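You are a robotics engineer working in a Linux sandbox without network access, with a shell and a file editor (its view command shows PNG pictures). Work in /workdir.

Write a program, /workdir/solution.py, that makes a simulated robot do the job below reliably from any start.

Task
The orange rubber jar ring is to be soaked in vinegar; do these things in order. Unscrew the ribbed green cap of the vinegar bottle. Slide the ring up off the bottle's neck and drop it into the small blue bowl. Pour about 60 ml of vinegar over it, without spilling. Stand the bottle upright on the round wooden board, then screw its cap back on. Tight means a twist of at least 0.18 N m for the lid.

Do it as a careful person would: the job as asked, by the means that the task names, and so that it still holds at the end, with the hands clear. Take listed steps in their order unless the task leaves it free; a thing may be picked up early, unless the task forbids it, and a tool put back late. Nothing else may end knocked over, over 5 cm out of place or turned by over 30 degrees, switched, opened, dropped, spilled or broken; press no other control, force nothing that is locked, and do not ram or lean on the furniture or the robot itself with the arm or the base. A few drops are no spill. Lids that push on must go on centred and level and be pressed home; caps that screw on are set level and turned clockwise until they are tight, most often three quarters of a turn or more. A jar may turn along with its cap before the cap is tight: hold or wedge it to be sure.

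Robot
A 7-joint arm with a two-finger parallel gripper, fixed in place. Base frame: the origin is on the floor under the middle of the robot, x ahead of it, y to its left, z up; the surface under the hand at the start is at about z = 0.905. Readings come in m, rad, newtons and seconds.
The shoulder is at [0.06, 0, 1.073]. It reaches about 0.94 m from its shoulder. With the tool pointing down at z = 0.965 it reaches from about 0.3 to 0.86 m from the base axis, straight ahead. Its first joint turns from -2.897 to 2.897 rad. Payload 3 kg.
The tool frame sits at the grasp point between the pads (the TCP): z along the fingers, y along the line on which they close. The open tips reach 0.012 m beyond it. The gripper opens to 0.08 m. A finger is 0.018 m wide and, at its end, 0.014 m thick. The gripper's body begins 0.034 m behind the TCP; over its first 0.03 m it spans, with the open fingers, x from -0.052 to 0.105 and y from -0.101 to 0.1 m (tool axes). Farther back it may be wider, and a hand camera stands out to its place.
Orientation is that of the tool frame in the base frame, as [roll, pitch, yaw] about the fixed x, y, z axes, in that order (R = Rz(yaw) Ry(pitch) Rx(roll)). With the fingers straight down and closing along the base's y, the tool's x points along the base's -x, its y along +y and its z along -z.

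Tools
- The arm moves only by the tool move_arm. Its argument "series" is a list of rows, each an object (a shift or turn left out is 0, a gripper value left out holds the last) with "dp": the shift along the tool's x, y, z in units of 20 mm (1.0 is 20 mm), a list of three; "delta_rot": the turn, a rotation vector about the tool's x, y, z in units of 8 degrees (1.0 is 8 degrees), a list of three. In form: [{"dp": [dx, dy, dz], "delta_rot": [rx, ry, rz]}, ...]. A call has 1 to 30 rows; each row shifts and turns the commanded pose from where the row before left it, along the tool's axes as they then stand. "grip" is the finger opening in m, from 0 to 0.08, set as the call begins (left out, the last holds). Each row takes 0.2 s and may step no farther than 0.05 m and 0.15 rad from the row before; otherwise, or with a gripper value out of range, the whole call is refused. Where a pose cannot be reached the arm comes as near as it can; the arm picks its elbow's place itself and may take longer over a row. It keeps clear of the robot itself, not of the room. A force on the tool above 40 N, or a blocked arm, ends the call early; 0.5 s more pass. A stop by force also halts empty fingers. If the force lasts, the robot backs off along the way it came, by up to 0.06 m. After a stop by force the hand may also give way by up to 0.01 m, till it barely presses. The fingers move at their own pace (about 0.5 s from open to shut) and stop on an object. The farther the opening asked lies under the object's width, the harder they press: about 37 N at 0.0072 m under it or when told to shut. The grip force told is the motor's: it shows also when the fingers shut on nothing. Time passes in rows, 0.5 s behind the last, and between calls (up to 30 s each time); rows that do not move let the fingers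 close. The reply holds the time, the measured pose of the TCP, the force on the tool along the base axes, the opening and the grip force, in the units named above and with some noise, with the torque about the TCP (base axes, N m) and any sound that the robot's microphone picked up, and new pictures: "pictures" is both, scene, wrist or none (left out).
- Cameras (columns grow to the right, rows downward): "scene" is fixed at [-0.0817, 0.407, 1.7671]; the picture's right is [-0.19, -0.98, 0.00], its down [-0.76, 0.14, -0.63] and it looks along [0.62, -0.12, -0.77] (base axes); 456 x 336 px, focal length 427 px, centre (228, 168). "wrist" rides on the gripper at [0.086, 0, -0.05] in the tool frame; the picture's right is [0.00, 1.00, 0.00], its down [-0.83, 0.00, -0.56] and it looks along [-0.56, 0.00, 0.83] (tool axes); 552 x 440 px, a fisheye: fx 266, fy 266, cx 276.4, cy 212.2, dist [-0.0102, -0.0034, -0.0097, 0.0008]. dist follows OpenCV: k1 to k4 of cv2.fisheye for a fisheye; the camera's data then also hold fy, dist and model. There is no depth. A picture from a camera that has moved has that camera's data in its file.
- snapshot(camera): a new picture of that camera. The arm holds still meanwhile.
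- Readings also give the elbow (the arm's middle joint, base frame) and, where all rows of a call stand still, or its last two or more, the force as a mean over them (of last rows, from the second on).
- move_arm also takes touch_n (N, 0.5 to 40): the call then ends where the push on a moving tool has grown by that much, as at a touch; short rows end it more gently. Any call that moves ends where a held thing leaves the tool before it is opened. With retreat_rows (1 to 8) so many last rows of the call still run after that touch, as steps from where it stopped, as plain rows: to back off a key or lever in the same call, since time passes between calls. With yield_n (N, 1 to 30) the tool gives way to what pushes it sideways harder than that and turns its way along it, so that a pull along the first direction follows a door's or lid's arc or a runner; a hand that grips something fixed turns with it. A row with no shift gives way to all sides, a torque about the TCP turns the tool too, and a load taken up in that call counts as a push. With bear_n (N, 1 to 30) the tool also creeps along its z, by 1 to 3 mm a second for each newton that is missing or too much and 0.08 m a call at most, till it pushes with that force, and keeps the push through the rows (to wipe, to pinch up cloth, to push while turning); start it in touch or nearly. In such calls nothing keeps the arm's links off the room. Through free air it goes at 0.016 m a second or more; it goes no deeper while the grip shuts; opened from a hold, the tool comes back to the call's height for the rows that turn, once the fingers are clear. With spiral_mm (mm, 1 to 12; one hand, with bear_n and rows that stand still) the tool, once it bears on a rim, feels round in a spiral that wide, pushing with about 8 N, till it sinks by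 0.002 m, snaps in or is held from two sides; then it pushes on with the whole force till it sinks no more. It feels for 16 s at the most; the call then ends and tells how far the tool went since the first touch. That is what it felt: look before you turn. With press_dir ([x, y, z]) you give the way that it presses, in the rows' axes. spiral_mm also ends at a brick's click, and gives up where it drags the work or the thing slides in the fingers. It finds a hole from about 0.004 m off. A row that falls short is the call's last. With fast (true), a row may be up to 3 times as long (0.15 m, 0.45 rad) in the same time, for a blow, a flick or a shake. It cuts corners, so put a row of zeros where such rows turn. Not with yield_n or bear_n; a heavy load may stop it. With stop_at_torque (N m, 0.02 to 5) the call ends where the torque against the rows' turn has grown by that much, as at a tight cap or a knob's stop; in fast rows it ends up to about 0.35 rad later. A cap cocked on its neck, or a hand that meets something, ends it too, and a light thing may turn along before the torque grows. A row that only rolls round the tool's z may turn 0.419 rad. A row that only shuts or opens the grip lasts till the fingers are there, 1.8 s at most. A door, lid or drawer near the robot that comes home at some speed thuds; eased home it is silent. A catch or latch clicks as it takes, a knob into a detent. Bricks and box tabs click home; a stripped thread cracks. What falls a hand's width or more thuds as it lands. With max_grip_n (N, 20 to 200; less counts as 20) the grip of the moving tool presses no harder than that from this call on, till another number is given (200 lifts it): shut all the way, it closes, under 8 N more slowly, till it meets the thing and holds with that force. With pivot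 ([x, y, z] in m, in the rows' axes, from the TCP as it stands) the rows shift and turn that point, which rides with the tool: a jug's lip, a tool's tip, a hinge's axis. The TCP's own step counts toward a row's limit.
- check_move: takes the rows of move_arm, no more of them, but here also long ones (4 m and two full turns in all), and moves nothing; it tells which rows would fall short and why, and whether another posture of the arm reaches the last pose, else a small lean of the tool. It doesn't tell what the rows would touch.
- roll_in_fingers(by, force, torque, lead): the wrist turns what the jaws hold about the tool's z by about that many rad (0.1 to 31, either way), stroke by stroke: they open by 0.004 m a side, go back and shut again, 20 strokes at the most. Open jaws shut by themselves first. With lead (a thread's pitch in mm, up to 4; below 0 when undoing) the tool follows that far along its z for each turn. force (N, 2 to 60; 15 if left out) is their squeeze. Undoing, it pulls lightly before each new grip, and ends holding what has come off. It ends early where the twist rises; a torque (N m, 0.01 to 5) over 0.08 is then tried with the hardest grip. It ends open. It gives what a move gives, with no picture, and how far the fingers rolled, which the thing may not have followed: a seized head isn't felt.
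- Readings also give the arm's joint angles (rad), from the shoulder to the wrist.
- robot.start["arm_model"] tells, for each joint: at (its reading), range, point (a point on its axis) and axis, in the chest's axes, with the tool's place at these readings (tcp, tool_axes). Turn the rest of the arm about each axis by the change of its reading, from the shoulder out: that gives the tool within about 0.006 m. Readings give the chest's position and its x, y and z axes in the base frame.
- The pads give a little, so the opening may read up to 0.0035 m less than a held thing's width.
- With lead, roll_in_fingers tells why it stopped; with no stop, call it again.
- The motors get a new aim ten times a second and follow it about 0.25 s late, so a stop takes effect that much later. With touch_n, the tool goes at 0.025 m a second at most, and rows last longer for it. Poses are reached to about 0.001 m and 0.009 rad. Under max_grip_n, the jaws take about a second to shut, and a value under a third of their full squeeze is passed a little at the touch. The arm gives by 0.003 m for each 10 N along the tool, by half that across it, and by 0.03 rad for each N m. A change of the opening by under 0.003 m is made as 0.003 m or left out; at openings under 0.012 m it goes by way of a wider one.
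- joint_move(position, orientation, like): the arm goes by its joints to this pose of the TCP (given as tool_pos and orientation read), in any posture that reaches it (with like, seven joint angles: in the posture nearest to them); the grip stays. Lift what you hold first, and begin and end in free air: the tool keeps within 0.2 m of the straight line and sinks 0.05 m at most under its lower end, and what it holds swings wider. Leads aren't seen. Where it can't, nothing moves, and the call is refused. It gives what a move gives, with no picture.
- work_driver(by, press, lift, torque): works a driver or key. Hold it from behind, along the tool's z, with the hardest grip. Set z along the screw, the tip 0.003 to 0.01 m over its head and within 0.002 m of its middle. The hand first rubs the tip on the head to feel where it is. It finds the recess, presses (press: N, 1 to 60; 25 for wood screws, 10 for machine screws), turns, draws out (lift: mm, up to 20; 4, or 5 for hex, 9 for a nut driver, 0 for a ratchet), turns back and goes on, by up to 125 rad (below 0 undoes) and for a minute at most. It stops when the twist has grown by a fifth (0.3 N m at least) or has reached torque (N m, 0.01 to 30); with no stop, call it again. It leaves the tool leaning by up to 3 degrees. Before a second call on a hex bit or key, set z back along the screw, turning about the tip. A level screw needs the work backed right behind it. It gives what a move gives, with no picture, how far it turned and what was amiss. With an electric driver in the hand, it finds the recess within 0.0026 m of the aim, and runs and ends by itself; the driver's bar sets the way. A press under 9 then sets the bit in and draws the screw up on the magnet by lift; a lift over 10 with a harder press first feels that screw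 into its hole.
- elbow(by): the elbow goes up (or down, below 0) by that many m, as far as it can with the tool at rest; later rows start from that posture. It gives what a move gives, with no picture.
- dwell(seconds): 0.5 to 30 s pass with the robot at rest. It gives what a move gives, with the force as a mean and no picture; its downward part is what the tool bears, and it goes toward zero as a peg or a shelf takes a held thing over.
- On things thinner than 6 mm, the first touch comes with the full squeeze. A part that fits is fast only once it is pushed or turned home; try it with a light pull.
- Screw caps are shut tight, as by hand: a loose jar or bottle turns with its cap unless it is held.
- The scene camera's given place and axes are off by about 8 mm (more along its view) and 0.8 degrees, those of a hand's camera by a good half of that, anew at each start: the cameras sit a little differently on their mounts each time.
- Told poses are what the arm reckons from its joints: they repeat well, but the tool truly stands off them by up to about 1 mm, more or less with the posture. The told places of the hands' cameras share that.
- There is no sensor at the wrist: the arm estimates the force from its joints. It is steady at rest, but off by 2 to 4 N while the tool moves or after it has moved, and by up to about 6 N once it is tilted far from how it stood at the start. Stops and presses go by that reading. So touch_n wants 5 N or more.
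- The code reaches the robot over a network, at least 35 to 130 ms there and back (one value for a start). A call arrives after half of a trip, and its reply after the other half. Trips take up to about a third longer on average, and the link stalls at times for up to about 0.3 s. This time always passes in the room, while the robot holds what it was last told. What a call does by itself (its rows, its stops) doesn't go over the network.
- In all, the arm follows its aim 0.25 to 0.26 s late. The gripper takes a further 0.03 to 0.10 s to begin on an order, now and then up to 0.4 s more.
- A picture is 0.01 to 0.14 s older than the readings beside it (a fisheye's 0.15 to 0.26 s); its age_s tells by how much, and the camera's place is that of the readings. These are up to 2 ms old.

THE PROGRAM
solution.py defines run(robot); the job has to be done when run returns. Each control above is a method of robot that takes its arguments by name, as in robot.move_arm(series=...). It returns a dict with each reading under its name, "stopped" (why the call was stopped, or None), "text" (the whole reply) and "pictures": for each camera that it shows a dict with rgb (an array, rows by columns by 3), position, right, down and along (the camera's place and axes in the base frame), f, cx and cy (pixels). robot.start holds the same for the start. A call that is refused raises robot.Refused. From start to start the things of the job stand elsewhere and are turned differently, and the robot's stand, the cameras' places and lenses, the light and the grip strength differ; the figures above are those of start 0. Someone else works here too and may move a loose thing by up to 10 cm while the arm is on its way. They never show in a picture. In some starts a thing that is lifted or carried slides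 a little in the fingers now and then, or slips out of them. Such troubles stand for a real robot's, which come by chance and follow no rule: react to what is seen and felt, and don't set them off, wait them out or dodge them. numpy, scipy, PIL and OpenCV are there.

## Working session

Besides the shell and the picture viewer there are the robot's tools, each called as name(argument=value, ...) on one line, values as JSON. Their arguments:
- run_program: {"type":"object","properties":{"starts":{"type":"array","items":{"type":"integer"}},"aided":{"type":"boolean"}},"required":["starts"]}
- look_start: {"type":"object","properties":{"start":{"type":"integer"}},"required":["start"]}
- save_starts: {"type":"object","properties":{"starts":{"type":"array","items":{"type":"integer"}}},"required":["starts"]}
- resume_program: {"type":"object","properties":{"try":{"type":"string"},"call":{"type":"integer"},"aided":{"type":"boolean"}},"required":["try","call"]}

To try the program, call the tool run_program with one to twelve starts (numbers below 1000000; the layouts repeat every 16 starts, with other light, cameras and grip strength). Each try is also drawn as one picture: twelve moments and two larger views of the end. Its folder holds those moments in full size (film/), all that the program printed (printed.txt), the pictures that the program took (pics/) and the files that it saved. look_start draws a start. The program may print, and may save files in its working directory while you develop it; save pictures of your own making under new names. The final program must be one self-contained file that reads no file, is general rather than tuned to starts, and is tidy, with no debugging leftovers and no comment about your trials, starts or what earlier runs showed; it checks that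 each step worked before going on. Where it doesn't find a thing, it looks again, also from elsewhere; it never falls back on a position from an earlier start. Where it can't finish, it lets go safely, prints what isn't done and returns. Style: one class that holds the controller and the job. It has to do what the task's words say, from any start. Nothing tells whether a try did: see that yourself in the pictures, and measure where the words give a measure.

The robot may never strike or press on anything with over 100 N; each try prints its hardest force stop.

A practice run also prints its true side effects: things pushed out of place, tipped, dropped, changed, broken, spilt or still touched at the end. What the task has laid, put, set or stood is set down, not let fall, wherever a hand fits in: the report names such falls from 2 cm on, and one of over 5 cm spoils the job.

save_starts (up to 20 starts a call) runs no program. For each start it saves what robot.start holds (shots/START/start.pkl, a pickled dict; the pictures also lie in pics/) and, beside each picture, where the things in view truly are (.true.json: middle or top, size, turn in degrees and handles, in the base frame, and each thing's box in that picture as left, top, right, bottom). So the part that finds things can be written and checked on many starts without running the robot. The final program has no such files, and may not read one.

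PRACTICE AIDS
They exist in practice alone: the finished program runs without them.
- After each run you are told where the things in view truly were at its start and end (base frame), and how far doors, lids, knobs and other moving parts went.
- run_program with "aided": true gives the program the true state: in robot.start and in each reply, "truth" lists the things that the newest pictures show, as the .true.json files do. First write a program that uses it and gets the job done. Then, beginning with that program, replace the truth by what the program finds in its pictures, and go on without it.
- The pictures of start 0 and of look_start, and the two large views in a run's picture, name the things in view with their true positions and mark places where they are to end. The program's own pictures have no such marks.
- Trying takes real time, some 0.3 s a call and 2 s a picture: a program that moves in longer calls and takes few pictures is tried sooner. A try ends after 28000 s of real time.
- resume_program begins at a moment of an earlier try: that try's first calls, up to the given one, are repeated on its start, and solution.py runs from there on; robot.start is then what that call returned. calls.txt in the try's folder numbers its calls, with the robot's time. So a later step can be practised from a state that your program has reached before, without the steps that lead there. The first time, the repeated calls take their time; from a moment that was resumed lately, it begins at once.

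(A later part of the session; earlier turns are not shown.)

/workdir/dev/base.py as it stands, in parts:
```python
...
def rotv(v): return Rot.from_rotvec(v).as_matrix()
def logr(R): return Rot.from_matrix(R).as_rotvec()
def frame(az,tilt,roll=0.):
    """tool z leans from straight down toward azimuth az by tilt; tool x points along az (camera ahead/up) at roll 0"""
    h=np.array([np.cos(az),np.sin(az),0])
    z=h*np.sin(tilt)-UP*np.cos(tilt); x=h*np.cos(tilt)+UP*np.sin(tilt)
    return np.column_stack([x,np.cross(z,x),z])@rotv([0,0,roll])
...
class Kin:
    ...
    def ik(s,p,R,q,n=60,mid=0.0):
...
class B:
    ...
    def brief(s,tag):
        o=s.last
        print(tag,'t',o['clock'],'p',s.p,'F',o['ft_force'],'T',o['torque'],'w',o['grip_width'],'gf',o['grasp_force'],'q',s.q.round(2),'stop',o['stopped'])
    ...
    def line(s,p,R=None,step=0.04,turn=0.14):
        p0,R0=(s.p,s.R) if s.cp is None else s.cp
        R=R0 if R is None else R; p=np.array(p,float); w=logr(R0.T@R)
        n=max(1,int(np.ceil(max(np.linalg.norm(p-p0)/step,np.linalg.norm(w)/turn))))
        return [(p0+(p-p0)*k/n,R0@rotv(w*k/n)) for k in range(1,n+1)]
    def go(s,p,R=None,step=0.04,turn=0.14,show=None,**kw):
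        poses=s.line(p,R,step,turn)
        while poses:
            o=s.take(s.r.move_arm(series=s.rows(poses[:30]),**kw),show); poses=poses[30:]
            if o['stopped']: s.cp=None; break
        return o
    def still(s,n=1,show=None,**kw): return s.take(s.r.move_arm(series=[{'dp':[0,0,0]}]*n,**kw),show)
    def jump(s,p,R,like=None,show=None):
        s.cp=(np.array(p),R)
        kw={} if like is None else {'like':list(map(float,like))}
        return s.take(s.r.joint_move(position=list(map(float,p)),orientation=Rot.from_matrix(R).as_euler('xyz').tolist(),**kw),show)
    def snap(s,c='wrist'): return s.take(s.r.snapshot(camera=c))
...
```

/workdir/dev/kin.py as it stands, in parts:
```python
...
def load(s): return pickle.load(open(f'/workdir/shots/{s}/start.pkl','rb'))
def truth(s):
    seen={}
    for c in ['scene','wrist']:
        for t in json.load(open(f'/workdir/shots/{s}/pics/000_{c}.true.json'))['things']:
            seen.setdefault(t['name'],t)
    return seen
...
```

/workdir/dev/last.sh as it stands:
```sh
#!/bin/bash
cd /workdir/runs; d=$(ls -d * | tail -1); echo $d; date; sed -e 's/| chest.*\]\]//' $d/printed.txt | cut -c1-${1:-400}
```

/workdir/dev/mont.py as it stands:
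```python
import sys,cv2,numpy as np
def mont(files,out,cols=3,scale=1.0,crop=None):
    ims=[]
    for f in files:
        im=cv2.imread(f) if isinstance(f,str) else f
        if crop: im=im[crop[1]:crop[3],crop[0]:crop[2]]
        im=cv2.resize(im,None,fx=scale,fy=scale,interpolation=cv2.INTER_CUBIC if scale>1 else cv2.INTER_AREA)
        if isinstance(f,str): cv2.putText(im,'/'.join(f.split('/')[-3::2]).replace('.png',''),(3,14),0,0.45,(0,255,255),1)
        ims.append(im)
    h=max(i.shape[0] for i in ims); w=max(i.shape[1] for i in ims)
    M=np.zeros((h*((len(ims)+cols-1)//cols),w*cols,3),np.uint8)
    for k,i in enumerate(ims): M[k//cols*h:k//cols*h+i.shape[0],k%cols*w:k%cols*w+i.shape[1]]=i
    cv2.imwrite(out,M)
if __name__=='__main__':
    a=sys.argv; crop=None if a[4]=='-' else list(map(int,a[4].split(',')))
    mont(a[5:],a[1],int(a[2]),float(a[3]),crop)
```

resume_program(try="003_start1", call=18, aided=true)

```text
start 1: the program ran to its end; ended at 63 s after 30 calls; force stops 1, the hardest at 40 N; side effects: none; picture: runs/004_start1/film.png
truly, at the start (base frame, m): condiment bottle middle [0.547, 0.392, 1.021], turned 179.0 degrees; rubber jar seal middle [0.547, 0.392, 1.077], turned 179.0 degrees; small bowl middle [0.264, 0.406, 0.938], turned -17.0 degrees; round cheese board middle [0.586, 0.095, 0.912], turned 130.0 degrees; lid middle [0.547, 0.392, 1.132], turned 179.0 degrees
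truly, at the end (base frame, m): condiment bottle middle [0.546, 0.394, 1.021], turned -174.0 degrees; rubber jar seal middle [0.546, 0.394, 1.078], turned -174.0 degrees; small bowl middle [0.264, 0.406, 0.938], turned -17.0 degrees; round cheese board middle [0.586, 0.095, 0.912], turned 130.0 degrees; lid middle [0.546, 0.394, 1.136], turned 170.0 degrees
('lid', [0.547, 0.392, 1.136], 167.0, 0)]
up t 40.2 p [0.5465 0.3955 1.1342] F [-0.7, 0.5, -0.1] T [-0.11, 0.04, -0.03] w 0.06 gf 0.1 q [-0.19  1.52  2.14  1.54 -1.55  2.13 -3.64] stop None
    [('condim', [0.547, 0.392, 1.021], -176.0, 0), ('rubber', [0.547, 0.392, 1.078], -176.0, 0), ('lid', [0.547, 0.392, 1.136], 167.0, 0)]
up t 41.0 p [0.5463 0.3937 1.1423] F [-1.8, 1.8, 0.9] T [-0.14, -0.06, -0.1] w 0.0798 gf 0.1 q [-0.19  1.51  2.14  1.52 -1.54  2.14 -3.65] stop None
[ 0.1165 -0.2047  0.0261  2.1559  1.6356  1.4244  1.1858] True
-- jump | clock: 48.4 | tool_pos: [0.545, 0.2642, 1.3001] | orientation: [0.697, -1.571, -2.283] | ft_force: [-3.5, -0.7, 0.1] | torque: [0.15, 0.16, -0.14] | grip_width: 0.0798 | grasp_force: 0.0 | joint angles: [0.079, -0.202, 0.061, 2.155, 1.641, 1.435, 1.183] | elbow: [0.0771, 0.0062, 1.3992] | chest position: [-0.0001, -0.0, 1.073] | chest axes: [[1.0, 0.0, -0.0001], [0.0, 1.0, 0.0], [0.0001, 0.0, 1.0]] | stops so far: 1, the hardest at 40 N
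look t 50.0 p [0.5444 0.2635 1.0999] F [-3.6, -2.7, 1.0] T [0.12, 0.23, -0.15] w 0.0798 gf 0.2 q [0.08 0.06 0.05 2.32 1.68 1.47 0.75] stop None
look t 51.2 p [0.5444 0.264  1.0207] F [-4.0, -1.2, 1.8] T [0.03, 0.3, -0.24] w 0.0798 gf 0.2 q [0.08 0.22 0.06 2.32 1.69 1.48 0.59] stop None
look t 52.2 p [0.545  0.3243 1.0194] F [-2.7, -1.5, 2.0] T [-0.01, 0.26, -0.14] w 0.0798 gf 0.1 q [0.15 0.26 0.12 2.27 1.78 1.39 0.59] stop None
look t 54.7 p [0.5895 0.2707 1.0997] F [-2.1, -2.3, 0.6] T [0.01, 0.26, -0.18] w 0.0798 gf 0.1 q [ 0.1   0.36 -0.    1.9   1.42  1.75  0.86] stop None
look t 55.9 p [0.5896 0.2709 1.0195] F [-3.0, -1.0, 1.6] T [0.03, 0.05, -0.1] w 0.0798 gf 0.1 q [0.1  0.5  0.   1.9  1.4  1.72 0.73] stop None
look t 57.0 p [0.57   0.3276 1.0193] F [-2.4, -1.2, -0.7] T [0.25, 0.16, -0.1] w 0.0798 gf 0.1 q [0.16 0.47 0.06 1.94 1.46 1.63 0.73] stop None
look t 59.3 p [0.6282 0.2924 1.1004] F [-3.3, -2.6, -0.7] T [0.23, 0.14, -0.31] w 0.0798 gf 0.1 q [0.08 0.72 0.07 1.35 1.25 2.02 1.02] stop None
look t 60.5 p [0.6285 0.2925 1.0202] F [-1.9, -2.5, 1.1] T [0.15, 0.09, -0.08] w 0.0798 gf 0.0 q [0.09 0.83 0.07 1.35 1.2  1.98 0.9 ] stop None
look t 61.5 p [0.591  0.3394 1.0201] F [-1.4, -1.5, 0.1] T [0.07, 0.04, -0.13] w 0.0798 gf 0.0 q [0.18 0.73 0.06 1.51 1.24 1.9  0.85] stop None
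```

```bash
/workdir/dev/last.sh; ls /workdir/runs/004*/pics
```

```text
004_start1
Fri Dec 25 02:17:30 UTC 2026
dict_keys(['stopped', 'text', 'clock', 'tool_pos', 'orientation', 'ft_force', 'torque', 'grip_width', 'grasp_force', 'joint angles', 'elbow', "joints allow a turn about the tool's z of", 'chest position', 'chest axes', 'truth', 'pictures', 'arm_model'])
up t 34.6 p [0.547  0.3916 1.1874] F [-0.5, 2.8, 1.3] T [-0.23, -0.03, -0.09] w 0.0308 gf 40.6 q [-0.09  1.49  2.26  1.4  -1.6   2.26 -3.64] stop None
over t 35.5 p [0.5479 0.391  1.1862] F [0.4, 0.6, 0.1] T [-0.11, 0.04, -0.03] w 0.0308 gf 40.9 q [-0.1   1.48  2.24  1.4  -1.58  2.24 -3.64] stop None
near t 36.7 p [0.5472 0.3927 1.1366] F [-1.1, 1.1, 1.1] T [-0.22, -0.17, -0.11] w 0.0308 gf 41.3 q [-0.23  1.47  2.09  1.54 -1.48  2.08 -3.61] stop stopped in row 3: the force on the tool passed its limit at 40 N (the readings are from after the stop); the commanded pose is now the measured one
-- touch | clock: 37.6 | tool_pos: [0.547, 0.3927, 1.1366] | orientation: [3.133, 0.0, 1.831] | ft_force: [-1.6, -0.5, 0.5] | torque: [0.03, -0.08, -0.06] | grip_width: 0.0308 | grasp_force: 40.6 | joint angles: [-0.229, 1.463, 2.082, 1.536, -1.475, 2.079, -3.615] | elbow: [0.3781, 0.0, 1.147] | out of reach, approached as far as the arm can: row 1 (row 1: joint 7 at its end (1 is at the shoulder)
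    [('condim', [0.547, 0.393, 1.022], -176.0, 0), ('rubber', [0.547, 0.393, 1.078], -176.0, 0), ('lid', [0.546, 0.393, 1.136], 167.0, 0)]
open t 39.5 p [0.5481 0.3921 1.1364] F [-1.9, 0.5, 0.5] T [0.0, -0.09, -0.06] w 0.06 gf 0.1 q [-0.23  1.46  2.08  1.53 -1.48  2.08 -3.62] stop None
    [('condim', [0.547, 0.392, 1.021], -176.0, 0), ('rubber', [0.547, 0.392, 1.078], -176.0, 0), ('lid', [0.547, 0.392, 1.136], 167.0, 0)]
up t 40.2 p [0.5465 0.3955 1.1342] F [-0.7, 0.5, -0.1] T [-0.11, 0.04, -0.03] w 0.06 gf 0.1 q [-0.19  1.52  2.14  1.54 -1.55  2.13 -3.64] stop None
    [('condim', [0.547, 0.392, 1.021], -176.0, 0), ('rubber', [0.547, 0.392, 1.078], -176.0, 0), ('lid', [0.547, 0.392, 1.136], 167.0, 0)]
up t 41.0 p [0.5463 0.3937 1.1423] F [-1.8, 1.8, 0.9] T [-0.14, -0.06, -0.1] w 0.0798 gf 0.1 q [-0.19  1.51  2.14  1.52 -1.54  2.14 -3.65] stop None
[ 0.1165 -0.2047  0.0261  2.1559  1.6356  1.4244  1.1858] True
-- jump | clock: 48.4 | tool_pos: [0.545, 0.2642, 1.3001] | orientation: [0.697, -1.571, -2.283] | ft_force: [-3.5, -0.7, 0.1] | torque: [0.15, 0.16, -0.14] | grip_width: 0.0798 | grasp_force: 0.0 | joint angles: [0.079, -0.202, 0.061, 2.155, 1.641, 1.435, 1.183] | elbow: [0.0771, 0.0062, 1.3992]  | stops so far: 1, the hardest at 40 N
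look t 50.0 p [0.5444 0.2635 1.0999] F [-3.6, -2.7, 1.0] T [0.12, 0.23, -0.15] w 0.0798 gf 0.2 q [0.08 0.06 0.05 2.32 1.68 1.47 0.75] stop None
look t 51.2 p [0.5444 0.264  1.0207] F [-4.0, -1.2, 1.8] T [0.03, 0.3, -0.24] w 0.0798 gf 0.2 q [0.08 0.22 0.06 2.32 1.69 1.48 0.59] stop None
look t 52.2 p [0.545  0.3243 1.0194] F [-2.7, -1.5, 2.0] T [-0.01, 0.26, -0.14] w 0.0798 gf 0.1 q [0.15 0.26 0.12 2.27 1.78 1.39 0.59] stop None
look t 54.7 p [0.5895 0.2707 1.0997] F [-2.1, -2.3, 0.6] T [0.01, 0.26, -0.18] w 0.0798 gf 0.1 q [ 0.1   0.36 -0.    1.9   1.42  1.75  0.86] stop None
look t 55.9 p [0.5896 0.2709 1.0195] F [-3.0, -1.0, 1.6] T [0.03, 0.05, -0.1] w 0.0798 gf 0.1 q [0.1  0.5  0.   1.9  1.4  1.72 0.73] stop None
look t 57.0 p [0.57   0.3276 1.0193] F [-2.4, -1.2, -0.7] T [0.25, 0.16, -0.1] w 0.0798 gf 0.1 q [0.16 0.47 0.06 1.94 1.46 1.63 0.73] stop None
look t 59.3 p [0.6282 0.2924 1.1004] F [-3.3, -2.6, -0.7] T [0.23, 0.14, -0.31] w 0.0798 gf 0.1 q [0.08 0.72 0.07 1.35 1.25 2.02 1.02] stop None
look t 60.5 p [0.6285 0.2925 1.0202] F [-1.9, -2.5, 1.1] T [0.15, 0.09, -0.08] w 0.0798 gf 0.0 q [0.09 0.83 0.07 1.35 1.2  1.98 0.9 ] stop None
look t 61.5 p [0.591  0.3394 1.0201] F [-1.4, -1.5, 0.1] T [0.07, 0.04, -0.13] w 0.0798 gf 0.0 q [0.18 0.73 0.06 1.51 1.24 1.9  0.85] stop None
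024_scene.json
024_scene.png
024_wrist.json
024_wrist.png
028_wrist.json
028_wrist.png
031_wrist.json
031_wrist.png
036_wrist.json
036_wrist.png
038_wrist.json
038_wrist.png
040_wrist.json
040_wrist.png
044_wrist.json
044_wrist.png
046_wrist.json
046_wrist.png
048_wrist.json
048_wrist.png
051_wrist.json
051_wrist.png
054_wrist.json
054_wrist.png
056_wrist.json
056_wrist.png
058_scene.json
058_scene.png
```

```bash
cd /workdir/runs/004_start1/pics; python3 /workdir/dev/mont.py /tmp/a.png 3 1 - $PWD/{036,038,040,044,046,048,051,054,056}_wrist.png
```

```text
(no output)
```

View /tmp/a.png

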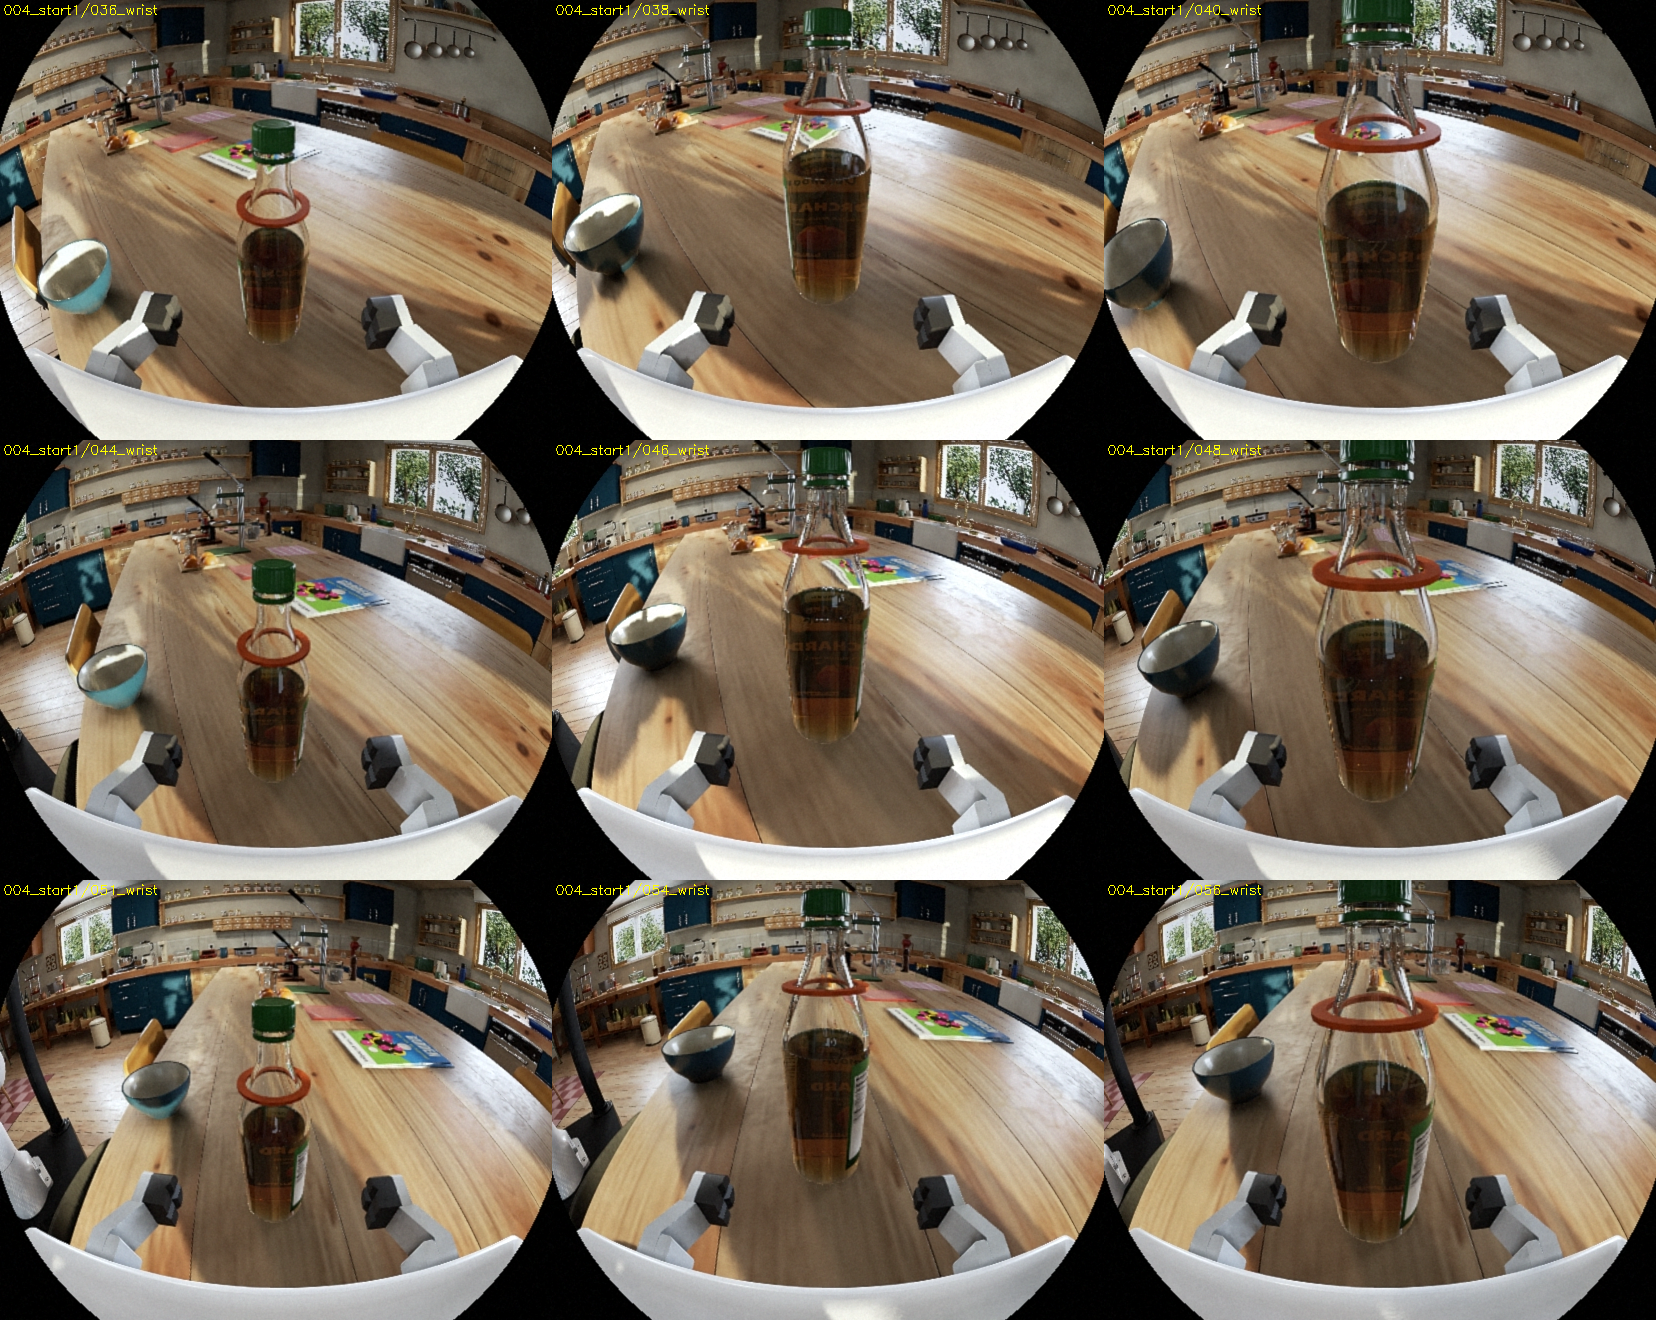

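```bash
cd /workdir/dev; cat > cam.py <<'EOF'
import numpy as np, cv2, json
def loadpic(f):
    d=json.load(open(f.replace('.png','.json'))); d['rgb']=cv2.imread(f)[:,:,::-1].copy()
    for k in ('position','right','down','along'): d[k]=np.array(d[k])
    return d
def project(c,P):
    A=np.array([c['right'],c['down'],c['along']]); X=(np.asarray(P)-c['position'])@A.T
    if c.get('model')=='fisheye':
        r=np.hypot(X[...,0],X[...,1])+1e-12; t=np.arctan2(r,X[...,2]); k=c['dist']; t2=t*t
        s=t*(1+t2*(k[0]+t2*(k[1]+t2*(k[2]+t2*k[3]))))/r
    else: s=1/X[...,2]
    return np.stack([c['cx']+c['f']*s*X[...,0],c['cy']+c.get('fy',c['f'])*s*X[...,1]],-1)
def sample(c,P):
    uv=project(c,P).astype(np.float32); return cv2.remap(c['rgb'],uv[...,0],uv[...,1],cv2.INTER_CUBIC)
def elevation(c,xy,z0=0.89,z1=1.15,hw=0.045,res=0.00033):
    v=np.array([*xy,0])-c['position']; v[2]=0; v/=np.linalg.norm(v); s=np.array([v[1],-v[0],0])
    a=np.arange(-hw,hw,res); z=np.arange(z1,z0,-res)
    P=np.array([*xy,0])+a[None,:,None]*s+z[:,None,None]*np.array([0,0,1])
    im=sample(c,P)[:,:,::-1].copy()
    for zz in np.arange(0.905,1.15,0.01):
        y=int((z1-zz)/res); cv2.line(im,(0,y),(8,y),(0,255,255),1); cv2.putText(im,'%d'%round((zz-0.905)*1000),(9,y+4),0,0.35,(0,255,255),1)
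    return im
EOF
python3 - <<'EOF'
from cam import *
from mont import mont
ims=[elevation(loadpic(f'/workdir/runs/004_start1/pics/{n:03d}_wrist.png'),(0.5465,0.394)) for n in (36,38,40,46,54,56)]
mont(ims,'/tmp/a.png',6)
EOF
```

```text
(no output)
```

View /tmp/a.png

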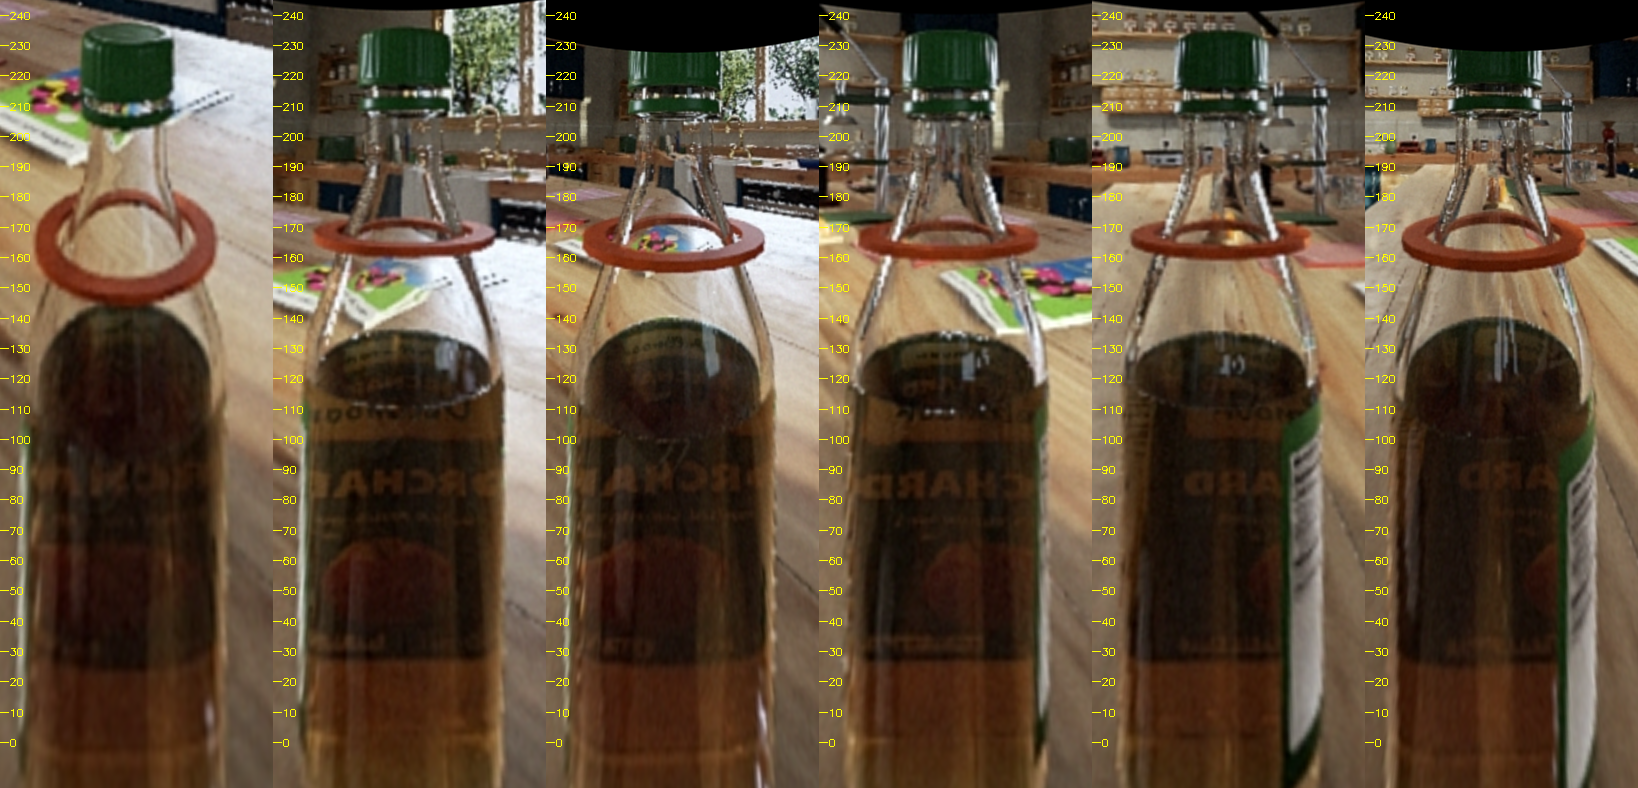

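```bash
cd /workdir/dev; python3 - <<'EOF'
s=open('base.py').read()
s=s.replace("orientation=Rot.from_matrix(R).as_euler('xyz').tolist()","orientation=euler(R)")
s=s.replace("def frame(","""def euler(R):
    yaw=np.arctan2(R[1,0],R[0,0]) if np.hypot(R[0,0],R[1,0])>1e-6 else 0.
    M=rotv([0,0,-yaw])@R
    return [float(np.arctan2(-M[1,2],M[1,1])),float(np.arctan2(-M[2,0],M[0,0])),float(yaw)]
def frame(""")
s=s.replace("            if o['stopped']: s.cp=None; break","            if 'out of reach' in o['text']: print(o['text']); raise RuntimeError('reach')\n            if o['stopped']: s.cp=None; break")
open('base.py','w').write(s)
EOF
cat > e4.py <<'EOF'
def run(robot):
    b=B(robot)
    def tr(): print('   ',[(k[:6],v['centre'],v['size'],v['yaw'],v['tilt']) for k,v in b.truth.items() if k in('lid','condiment bottle','rubber jar seal')])
    c=np.array([0.547,0.394,0]); bowl=np.array([0.264,0.406,0])
    spot=np.array([0.40,0.57,0.925])
    R=frame(np.arctan2(spot[1],spot[0]-0.06)+np.pi,0)
    b.go(b.p+[0,0,0.08]); b.brief('up')
    q,ok=b.kin.ik(spot+[0,0,0.3],R,[1,0.3,0,1.5,0,1.5,0],mid=0.3)
    b.jump(spot+[0,0,0.3],R,q); b.brief('over')
    b.go(spot,R); b.brief('near')
    b.go(spot-[0,0,0.02],R,touch_n=6,show='touch',pictures='wrist'); tr()
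    b.still(2,grip=0.06); b.brief('open'); tr()
    b.go(spot+[0,0,0.06],R,pictures='wrist'); b.brief('up'); tr()
    b.go(spot+[0,0,0.4],R,grip=0.08); b.brief('up')
    az=np.arctan2(c[1],c[0]-0.06)
    h=az+np.radians(70); u=np.array([np.cos(h),np.sin(h),0]); R=frame(h,np.pi/2)
    p=c-0.1*u+[0,0,1.3]
    q,ok=b.kin.ik(p,R,[0.2,0.4,0.1,1.8,1.4,0.9,0],mid=0.3); print(q,ok)
    b.jump(p,R,q)
    b.go(c-0.1*u+[0,0,1.080],R,pictures='wrist')
    b.go(c-0.0*u+[0,0,1.080],R,step=0.02,pictures='wrist'); b.brief('at ring'); tr()
    for g in (0.064,0.059,0.056,0.053):
        b.still(1,grip=g,pictures='wrist'); b.brief('grip'); tr()
    b.go(c+[0,0,1.10],R,step=0.01,pictures='wrist'); b.brief('lift'); tr()
    b.go(c+[0,0,1.2],R,step=0.015,pictures='wrist'); b.brief('lift'); tr()
    b.go(c-0.1*u+[0,0,1.25],R,pictures='wrist'); b.brief('lift'); tr()
    R2=frame(h+0.5,np.radians(30))
    b.go(bowl+[0,0,1.25],R2,pictures='wrist'); b.brief('over bowl'); tr()
    b.go(bowl+[0,0,0.99],R2,pictures='wrist'); b.brief('in bowl'); tr()
    b.still(2,grip=0.07,pictures='wrist',show='drop'); tr()
    b.go(bowl+[0,0,1.05],R2,pictures='wrist'); b.brief('over bowl'); tr()
    b.go(bowl+[0,0,1.25],R2,grip=0.08)
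    b.jump(p,R,q)
    b.snap('scene')
EOF
cat base.py e4.py > ../solution.py
```

```text
(no output)
```

resume_program(try="003_start1", call=18, aided=true)

```text
start 1: the program crashed; ended at 47 s after 7 calls; force stops 0; side effects: none; picture: runs/005_start1/film.png
truly, at the start (base frame, m): condiment bottle middle [0.547, 0.392, 1.021], turned 179.0 degrees; rubber jar seal middle [0.547, 0.392, 1.077], turned 179.0 degrees; small bowl middle [0.264, 0.406, 0.938], turned -17.0 degrees; round cheese board middle [0.586, 0.095, 0.912], turned 130.0 degrees; lid middle [0.547, 0.392, 1.132], turned 179.0 degrees
truly, at the end (base frame, m): condiment bottle middle [0.547, 0.394, 1.021], turned -175.0 degrees; rubber jar seal middle [0.547, 0.394, 1.078], turned -175.0 degrees; small bowl middle [0.264, 0.406, 0.938], turned -17.0 degrees; round cheese board middle [0.586, 0.095, 0.912], turned 130.0 degrees; lid middle [0.401, 0.57, 0.914], turned -59.0 degrees
0.0308 | grasp_force: 40.6 | joint angles: [0.944, 0.52, 0.099, 1.749, -0.063, 0.876, 0.04] | elbow: [0.187, 0.1898, 1.3069] | joints allow a turn about the tool's z of: [2.618, -4.189] | chest position: [-0.0001, -0.0, 1.073] | chest axes: [[1.0, 0.0, 0.0], [0.0, 1.0, 0.0], [0.0, 0.0, 1.0]] | stopped in row 1: the force on the tool changed by as much as was asked; the commanded pose now lies on the row's line, as far along as the tool got
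    [('condim', [0.547, 0.394, 1.021], [0.066, 0.066, 0.233], -175.0, 0), ('rubber', [0.547, 0.394, 1.078], [0.06, 0.06, 0.003], -175.0, 0), ('lid', [0.4, 0.57, 0.915], [0.032, 0.032, 0.018], -59.0, 1)]
open t 43.3 p [0.4005 0.5701 0.9173] F [-1.6, 0.5, 0.5] T [-0.07, -0.08, -0.06] w 0.06 gf 0.1 q [ 0.94  0.52  0.1   1.75 -0.06  0.88  0.04] stop None
    [('condim', [0.547, 0.394, 1.021], [0.066, 0.066, 0.233], -175.0, 0), ('rubber', [0.547, 0.394, 1.078], [0.06, 0.06, 0.003], -175.0, 0), ('lid', [0.401, 0.57, 0.914], [0.032, 0.032, 0.018], -59.0, 0)]
up t 44.3 p [0.3998 0.57   0.9848] F [-1.1, 2.3, -0.1] T [-0.22, -0.04, 0.01] w 0.06 gf 0.0 q [ 0.93  0.43  0.11  1.7  -0.05  1.02  0.03] stop None
    [('condim', [0.547, 0.394, 1.021], [0.066, 0.066, 0.233], -175.0, 0), ('rubber', [0.547, 0.394, 1.078], [0.06, 0.06, 0.003], -175.0, 0), ('lid', [0.401, 0.57, 0.914], [0.032, 0.032, 0.018], -59.0, 0)]
clock: 47.0
tool_pos: [0.3995, 0.5699, 1.2971]
orientation: [3.14, -0.002, -2.103]
ft_force: [-0.5, 1.2, 0.6]
torque: [-0.11, 0.09, 0.03]
grip_width: 0.0798
grasp_force: 0.0
joint angles: [0.983, 0.66, 0.141, 0.492, -0.094, 1.993, 0.019]
elbow: [0.1941, 0.221, 1.2721]
out of reach, approached as far as the arm can: row 9 (row 9: the arm is stretched; short by 0.028 m and 0.0 rad)
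joints allow a turn about the tool's z of: [2.094, -3.665]
chest position: [-0.0001, -0.0, 1.073]
chest axes: [[1.0, 0.0, 0.0], [0.0, 1.0, 0.0], [0.0, 0.0, 1.0]]
Traceback (most recent call last):
  File "solution.py", line 96, in run
    b.go(spot+[0,0,0.4],R,grip=0.08); b.brief('up')
    ~~~~^^^^^^^^^^^^^^^^^^^^^^^^^^^^
  File "solution.py", line 73, in go
    if 'out of reach' in o['text']: print(o['text']); raise RuntimeError('reach')
                                                      ^^^^^^^^^^^^^^^^^^^^^^^^^^^
RuntimeError: reach
```

```bash
/workdir/dev/last.sh 900; cd /workdir/runs/005*/pics; python3 /workdir/dev/mont.py /tmp/a.png 4 0.75 - $PWD/*_wrist.png
```

```text
005_start1
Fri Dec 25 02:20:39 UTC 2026
up t 33.2 p [0.5476 0.3916 1.2502] F [-0.6, 2.0, -0.4] T [-0.24, -0.06, 0.0] w 0.0308 gf 40.6 q [-0.09  0.38  1.01  1.29 -0.32  1.64 -3.46] stop None
over t 38.7 p [0.3999 0.5699 1.2254] F [-1.6, 0.3, 0.7] T [0.02, -0.15, -0.03] w 0.0308 gf 40.9 q [ 0.94  0.39  0.13  1.14 -0.05  1.61  0.02] stop None
near t 40.8 p [0.4002 0.5699 0.925 ] F [-2.0, 0.9, 1.3] T [0.0, -0.14, -0.09] w 0.0308 gf 41.3 q [ 0.94  0.51  0.1   1.75 -0.06  0.89  0.04] stop None
-- touch | clock: 42.1 | tool_pos: [0.4005, 0.5701, 0.9173] | orientation: [3.14, 0.002, -2.111] | ft_force: [-1.9, 0.6, 1.2] | torque: [-0.15, -0.12, -0.08] | grip_width: 0.0308 | grasp_force: 40.6 | joint angles: [0.944, 0.52, 0.099, 1.749, -0.063, 0.876, 0.04] | elbow: [0.187, 0.1898, 1.3069] | joints allow a turn about the tool's z of: [2.618, -4.189]  | stopped in row 1: the force on the tool changed by as much as was asked; the commanded pose now lies on the row's line, as far along as the tool got
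    [('condim', [0.547, 0.394, 1.021], [0.066, 0.066, 0.233], -175.0, 0), ('rubber', [0.547, 0.394, 1.078], [0.06, 0.06, 0.003], -175.0, 0), ('lid', [0.4, 0.57, 0.915], [0.032, 0.032, 0.018], -59.0, 1)]
open t 43.3 p [0.4005 0.5701 0.9173] F [-1.6, 0.5, 0.5] T [-0.07, -0.08, -0.06] w 0.06 gf 0.1 q [ 0.94  0.52  0.1   1.75 -0.06  0.88  0.04] stop None
    [('condim', [0.547, 0.394, 1.021], [0.066, 0.066, 0.233], -175.0, 0), ('rubber', [0.547, 0.394, 1.078], [0.06, 0.06, 0.003], -175.0, 0), ('lid', [0.401, 0.57, 0.914], [0.032, 0.032, 0.018], -59.0, 0)]
up t 44.3 p [0.3998 0.57   0.9848] F [-1.1, 2.3, -0.1] T [-0.22, -0.04, 0.01] w 0.06 gf 0.0 q [ 0.93  0.43  0.11  1.7  -0.05  1.02  0.03] stop None
    [('condim', [0.547, 0.394, 1.021], [0.066, 0.066, 0.233], -175.0, 0), ('rubber', [0.547, 0.394, 1.078], [0.06, 0.06, 0.003], -175.0, 0), ('lid', [0.401, 0.57, 0.914], [0.032, 0.032, 0.018], -59.0, 0)]
clock: 47.0
tool_pos: [0.3995, 0.5699, 1.2971]
orientation: [3.14, -0.002, -2.103]
ft_force: [-0.5, 1.2, 0.6]
torque: [-0.11, 0.09, 0.03]
grip_width: 0.0798
grasp_force: 0.0
joint angles: [0.983, 0.66, 0.141, 0.492, -0.094, 1.993, 0.019]
elbow: [0.1941, 0.221, 1.2721]
out of reach, approached as far as the arm can: row 9 (row 9: the arm is stretched; short by 0.028 m and 0.0 rad)
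joints allow a turn about the tool's z of: [2.094, -3.665]
chest position: [-0.0001, -0.0, 1.073]
chest axes: [[1.0, 0.0, 0.0], [0.0, 1.0, 0.0], [0.0, 0.0, 1.0]]
Traceback (most recent call last):
  File "solution.py", line 96, in run
    b.go(spot+[0,0,0.4],R,grip=0.08); b.brief('up')
    ~~~~^^^^^^^^^^^^^^^^^^^^^^^^^^^^
  File "solution.py", line 73, in go
    if 'out of reach' in o['text']: print(o['text']); raise RuntimeError('reach')
                                                      ^^^^^^^^^^^^^^^^^^^^^^^^^^^
RuntimeError: reach
```

View /tmp/a.png

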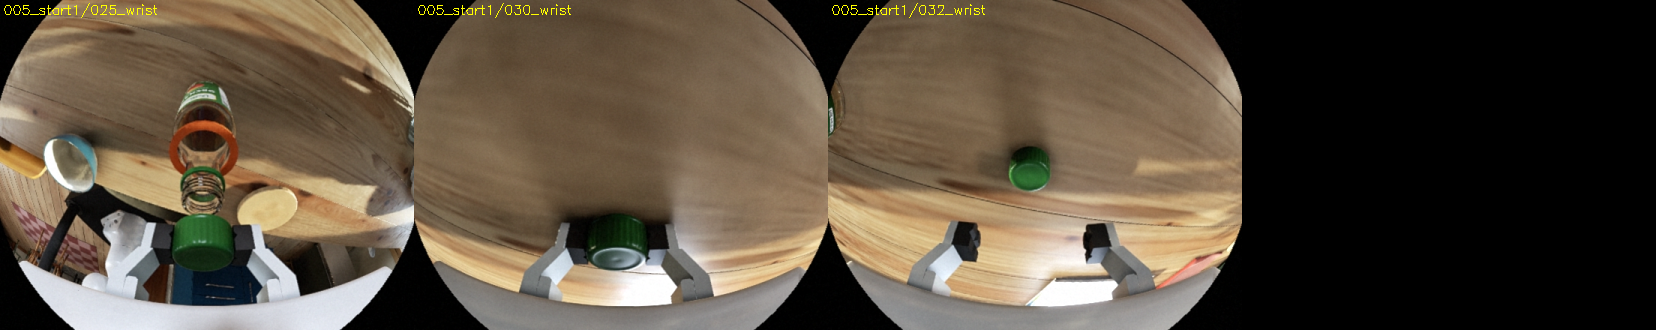

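```bash
cd /workdir/dev; tail -8 ../runs/005*/calls.txt; python3 - <<'EOF'
s=open('e4.py').read()
a=s.index("    b.go(b.p+[0,0,0.08])"); e=s.index("    az=np.arctan2(c[1]")
s=s[:a]+"    b.go(spot+[0,0,0.33],R,grip=0.08); b.brief('up')\n"+s[e:]
open('e4.py','w').write(s)
EOF
cat base.py e4.py > ../solution.py
```

```text
18 32.1 s move_arm
19 33.2 s move_arm
20 38.7 s joint_move
21 40.8 s move_arm
22 42.1 s move_arm
23 43.3 s move_arm
24 44.3 s move_arm
25 47.0 s move_arm
```

resume_program(try="005_start1", call=24, aided=true)

```text
start 1: the program ran to its end; ended at 71 s after 18 calls; force stops 0; side effects: none; picture: runs/006_start1/film.png
truly, at the start (base frame, m): condiment bottle middle [0.547, 0.392, 1.021], turned 179.0 degrees; rubber jar seal middle [0.547, 0.392, 1.077], turned 179.0 degrees; small bowl middle [0.264, 0.406, 0.938], turned -17.0 degrees; round cheese board middle [0.586, 0.095, 0.912], turned 130.0 degrees; lid middle [0.547, 0.392, 1.132], turned 179.0 degrees
truly, at the end (base frame, m): condiment bottle middle [0.547, 0.394, 1.021], turned -175.0 degrees; rubber jar seal middle [0.547, 0.393, 1.078], turned 176.0 degrees; small bowl middle [0.264, 0.406, 0.938], turned -17.0 degrees; round cheese board middle [0.586, 0.095, 0.912], turned 130.0 degrees
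.07, 0.16, -0.19] w 0.0509 gf 0.1 q [0.14 0.23 0.23 1.94 1.54 1.52 0.97] stop stopped in row 5: the held thing left the tool; the commanded pose is now the measured one
    [('condim', [0.547, 0.394, 1.021], [0.066, 0.066, 0.233], -175.0, 0), ('lid', [0.401, 0.57, 0.914], [0.032, 0.032, 0.018], -59.0, 0), ('rubber', [0.547, 0.393, 1.08], [0.06, 0.06, 0.003], 176.0, 2)]
lift t 60.8 p [0.5793 0.2988 1.2502] F [-2.8, -1.9, 1.8] T [0.05, 0.14, -0.14] w 0.054 gf 0.1 q [0.02 0.16 0.14 1.83 1.48 1.71 1.14] stop None
    [('condim', [0.547, 0.394, 1.021], [0.066, 0.066, 0.233], -175.0, 0), ('lid', [0.401, 0.57, 0.914], [0.032, 0.032, 0.018], -59.0, 0), ('rubber', [0.547, 0.393, 1.078], [0.06, 0.06, 0.003], 176.0, 2)]
over bowl t 63.2 p [0.2641 0.4054 1.2503] F [-0.8, -0.4, 1.1] T [0.1, -0.12, 0.04] w 0.054 gf 0.1 q [ 0.24 -0.45  0.5   2.05  0.72  1.57  1.4 ] stop None
    [('condim', [0.547, 0.394, 1.021], [0.066, 0.066, 0.233], -175.0, 0), ('lid', [0.401, 0.57, 0.914], [0.032, 0.032, 0.018], -59.0, 0), ('rubber', [0.547, 0.393, 1.078], [0.06, 0.06, 0.003], 176.0, 2)]
in bowl t 65.2 p [0.2642 0.4053 0.9895] F [-2.6, -1.2, -0.3] T [0.3, -0.18, -0.19] w 0.054 gf 0.1 q [ 0.28 -0.21  0.66  2.51  0.85  0.94  1.1 ] stop None
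    [('condim', [0.547, 0.394, 1.021], [0.066, 0.066, 0.233], -175.0, 0), ('lid', [0.401, 0.57, 0.914], [0.032, 0.032, 0.018], -59.0, 0), ('rubber', [0.547, 0.393, 1.078], [0.06, 0.06, 0.003], 176.0, 2)]
-- drop | clock: 66.3 | tool_pos: [0.2642, 0.4053, 0.9897] | orientation: [3.14, -0.524, 2.407] | ft_force: [-2.5, -1.2, -0.1] | mean force: [-2.48, -1.11, -0.16] | torque: [0.28, -0.18, -0.17] | grip_width: 0.0699 | grasp_force: 0.0 | joint angles: [0.281, -0.209, 0.665, 2.51, 0.848, 0.937, 1.107] | elbow: [0.044, 0.0481, 1.3961] | joints allow a turn about the tool's z of: [1.047, -4.712] | chest position: [-0.0001, -0.0, 1.073] | chest axes: [[1.0, 0.0, 0.0], [0.0, 1.0, 0.0], [0.0, 0.0, 1.0]]
    [('condim', [0.547, 0.394, 1.021], [0.066, 0.066, 0.233], -175.0, 0), ('lid', [0.401, 0.57, 0.914], [0.032, 0.032, 0.018], -59.0, 0), ('rubber', [0.547, 0.393, 1.078], [0.06, 0.06, 0.003], 176.0, 2)]
over bowl t 67.3 p [0.2641 0.4051 1.0501] F [-0.8, 1.1, -1.3] T [0.05, 0.08, -0.03] w 0.0699 gf 0.1 q [ 0.28 -0.33  0.62  2.45  0.82  1.11  1.18] stop None
    [('condim', [0.547, 0.394, 1.021], [0.066, 0.066, 0.233], -175.0, 0), ('lid', [0.401, 0.57, 0.914], [0.032, 0.032, 0.018], -59.0, 0), ('rubber', [0.547, 0.393, 1.078], [0.06, 0.06, 0.003], 176.0, 2)]
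```

```bash
/workdir/dev/last.sh 900; cd /workdir/runs/006*/pics; python3 /workdir/dev/mont.py /tmp/a.png 4 0.75 - $PWD/*_wrist.png
```

```text
006_start1
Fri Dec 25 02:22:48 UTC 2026
up t 46.3 p [0.3987 0.5704 1.2551] F [-0.4, 0.2, -0.1] T [0.09, 0.03, -0.09] w 0.0798 gf 0.1 q [ 0.94  0.43  0.15  1.   -0.06  1.71  0.04] stop None
[0.0359 0.1349 0.1231 1.7665 1.4986 1.7294 1.2368] True
at ring t 52.5 p [0.5467 0.3938 1.0799] F [-3.1, -2.6, 0.8] T [0.16, 0.15, -0.16] w 0.0798 gf 0.0 q [0.15 0.36 0.22 1.97 1.53 1.5  0.82] stop None
    [('condim', [0.547, 0.394, 1.021], [0.066, 0.066, 0.233], -175.0, 0), ('lid', [0.401, 0.57, 0.914], [0.032, 0.032, 0.018], -59.0, 0), ('rubber', [0.547, 0.394, 1.078], [0.06, 0.06, 0.003], -175.0, 0)]
grip t 53.5 p [0.5467 0.3938 1.0799] F [-2.9, -2.6, 0.7] T [0.16, 0.13, -0.14] w 0.0638 gf 0.0 q [0.15 0.36 0.22 1.97 1.53 1.5  0.82] stop None
    [('condim', [0.547, 0.394, 1.021], [0.066, 0.066, 0.233], -175.0, 0), ('lid', [0.401, 0.57, 0.914], [0.032, 0.032, 0.018], -59.0, 0), ('rubber', [0.547, 0.394, 1.078], [0.06, 0.06, 0.003], -175.0, 0)]
grip t 54.4 p [0.5467 0.3938 1.0798] F [-3.0, -2.6, 0.7] T [0.17, 0.13, -0.16] w 0.0589 gf 0.1 q [0.15 0.36 0.22 1.97 1.53 1.5  0.82] stop None
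    [('condim', [0.547, 0.394, 1.021], [0.066, 0.066, 0.233], -175.0, 0), ('lid', [0.401, 0.57, 0.914], [0.032, 0.032, 0.018], -59.0, 0), ('rubber', [0.547, 0.394, 1.078], [0.06, 0.06, 0.003], -175.0, 0)]
grip t 55.7 p [0.5466 0.3938 1.0799] F [-3.5, -2.8, 0.7] T [0.16, 0.14, -0.15] w 0.0574 gf 11.2 q [0.15 0.36 0.22 1.97 1.53 1.5  0.82] stop None
    [('condim', [0.547, 0.394, 1.021], [0.066, 0.066, 0.233], -175.0, 0), ('lid', [0.401, 0.57, 0.914], [0.032, 0.032, 0.018], -59.0, 0), ('rubber', [0.547, 0.394, 1.078], [0.06, 0.06, 0.003], -175.0, 0)]
grip t 57.0 p [0.5466 0.3938 1.0799] F [-3.0, -2.6, 0.6] T [0.16, 0.13, -0.14] w 0.057 gf 24.7 q [0.15 0.36 0.22 1.97 1.53 1.5  0.82] stop None
    [('condim', [0.547, 0.394, 1.021], [0.066, 0.066, 0.233], -175.0, 0), ('lid', [0.401, 0.57, 0.914], [0.032, 0.032, 0.018], -59.0, 0), ('rubber', [0.547, 0.394, 1.078], [0.06, 0.06, 0.003], -175.0, 0)]
lift t 58.1 p [0.5472 0.3947 1.1003] F [-2.2, -1.6, 1.1] T [0.07, 0.1, -0.13] w 0.057 gf 24.3 q [0.15 0.33 0.22 1.96 1.53 1.5  0.86] stop None
    [('condim', [0.547, 0.394, 1.021], [0.066, 0.066, 0.233], -175.0, 0), ('lid', [0.401, 0.57, 0.914], [0.032, 0.032, 0.018], -59.0, 0), ('rubber', [0.547, 0.394, 1.098], [0.06, 0.06, 0.003], -175.0, 0)]
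lift t 59.5 p [0.5466 0.3941 1.1645] F [-3.1, -0.9, 0.9] T [0.07, 0.16, -0.19] w 0.0509 gf 0.1 q [0.14 0.23 0.23 1.94 1.54 1.52 0.97] stop stopped in row 5: the held thing left the tool; the commanded pose is now the measured one
    [('condim', [0.547, 0.394, 1.021], [0.066, 0.066, 0.233], -175.0, 0), ('lid', [0.401, 0.57, 0.914], [0.032, 0.032, 0.018], -59.0, 0), ('rubber', [0.547, 0.393, 1.08], [0.06, 0.06, 0.003], 176.0, 2)]
lift t 60.8 p [0.5793 0.2988 1.2502] F [-2.8, -1.9, 1.8] T [0.05, 0.14, -0.14] w 0.054 gf 0.1 q [0.02 0.16 0.14 1.83 1.48 1.71 1.14] stop None
    [('condim', [0.547, 0.394, 1.021], [0.066, 0.066, 0.233], -175.0, 0), ('lid', [0.401, 0.57, 0.914], [0.032, 0.032, 0.018], -59.0, 0), ('rubber', [0.547, 0.393, 1.078], [0.06, 0.06, 0.003], 176.0, 2)]
over bowl t 63.2 p [0.2641 0.4054 1.2503] F [-0.8, -0.4, 1.1] T [0.1, -0.12, 0.04] w 0.054 gf 0.1 q [ 0.24 -0.45  0.5   2.05  0.72  1.57  1.4 ] stop None
    [('condim', [0.547, 0.394, 1.021], [0.066, 0.066, 0.233], -175.0, 0), ('lid', [0.401, 0.57, 0.914], [0.032, 0.032, 0.018], -59.0, 0), ('rubber', [0.547, 0.393, 1.078], [0.06, 0.06, 0.003], 176.0, 2)]
in bowl t 65.2 p [0.2642 0.4053 0.9895] F [-2.6, -1.2, -0.3] T [0.3, -0.18, -0.19] w 0.054 gf 0.1 q [ 0.28 -0.21  0.66  2.51  0.85  0.94  1.1 ] stop None
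    [('condim', [0.547, 0.394, 1.021], [0.066, 0.066, 0.233], -175.0, 0), ('lid', [0.401, 0.57, 0.914], [0.032, 0.032, 0.018], -59.0, 0), ('rubber', [0.547, 0.393, 1.078], [0.06, 0.06, 0.003], 176.0, 2)]
-- drop | clock: 66.3 | tool_pos: [0.2642, 0.4053, 0.9897] | orientation: [3.14, -0.524, 2.407] | ft_force: [-2.5, -1.2, -0.1] | mean force: [-2.48, -1.11, -0.16] | torque: [0.28, -0.18, -0.17] | grip_width: 0.0699 | grasp_force: 0.0 | joint angles: [0.281, -0.209, 0.665, 2.51, 0.848, 0.937, 1.107] | elbow: [0.044, 0.0481, 1.3961] | joints allow a turn about the tool's z of: [1.047, -4.712] 
    [('condim', [0.547, 0.394, 1.021], [0.066, 0.066, 0.233], -175.0, 0), ('lid', [0.401, 0.57, 0.914], [0.032, 0.032, 0.018], -59.0, 0), ('rubber', [0.547, 0.393, 1.078], [0.06, 0.06, 0.003], 176.0, 2)]
over bowl t 67.3 p [0.2641 0.4051 1.0501] F [-0.8, 1.1, -1.3] T [0.05, 0.08, -0.03] w 0.0699 gf 0.1 q [ 0.28 -0.33  0.62  2.45  0.82  1.11  1.18] stop None
    [('condim', [0.547, 0.394, 1.021], [0.066, 0.066, 0.233], -175.0, 0), ('lid', [0.401, 0.57, 0.914], [0.032, 0.032, 0.018], -59.0, 0), ('rubber', [0.547, 0.393, 1.078], [0.06, 0.06, 0.003], 176.0, 2)]
```

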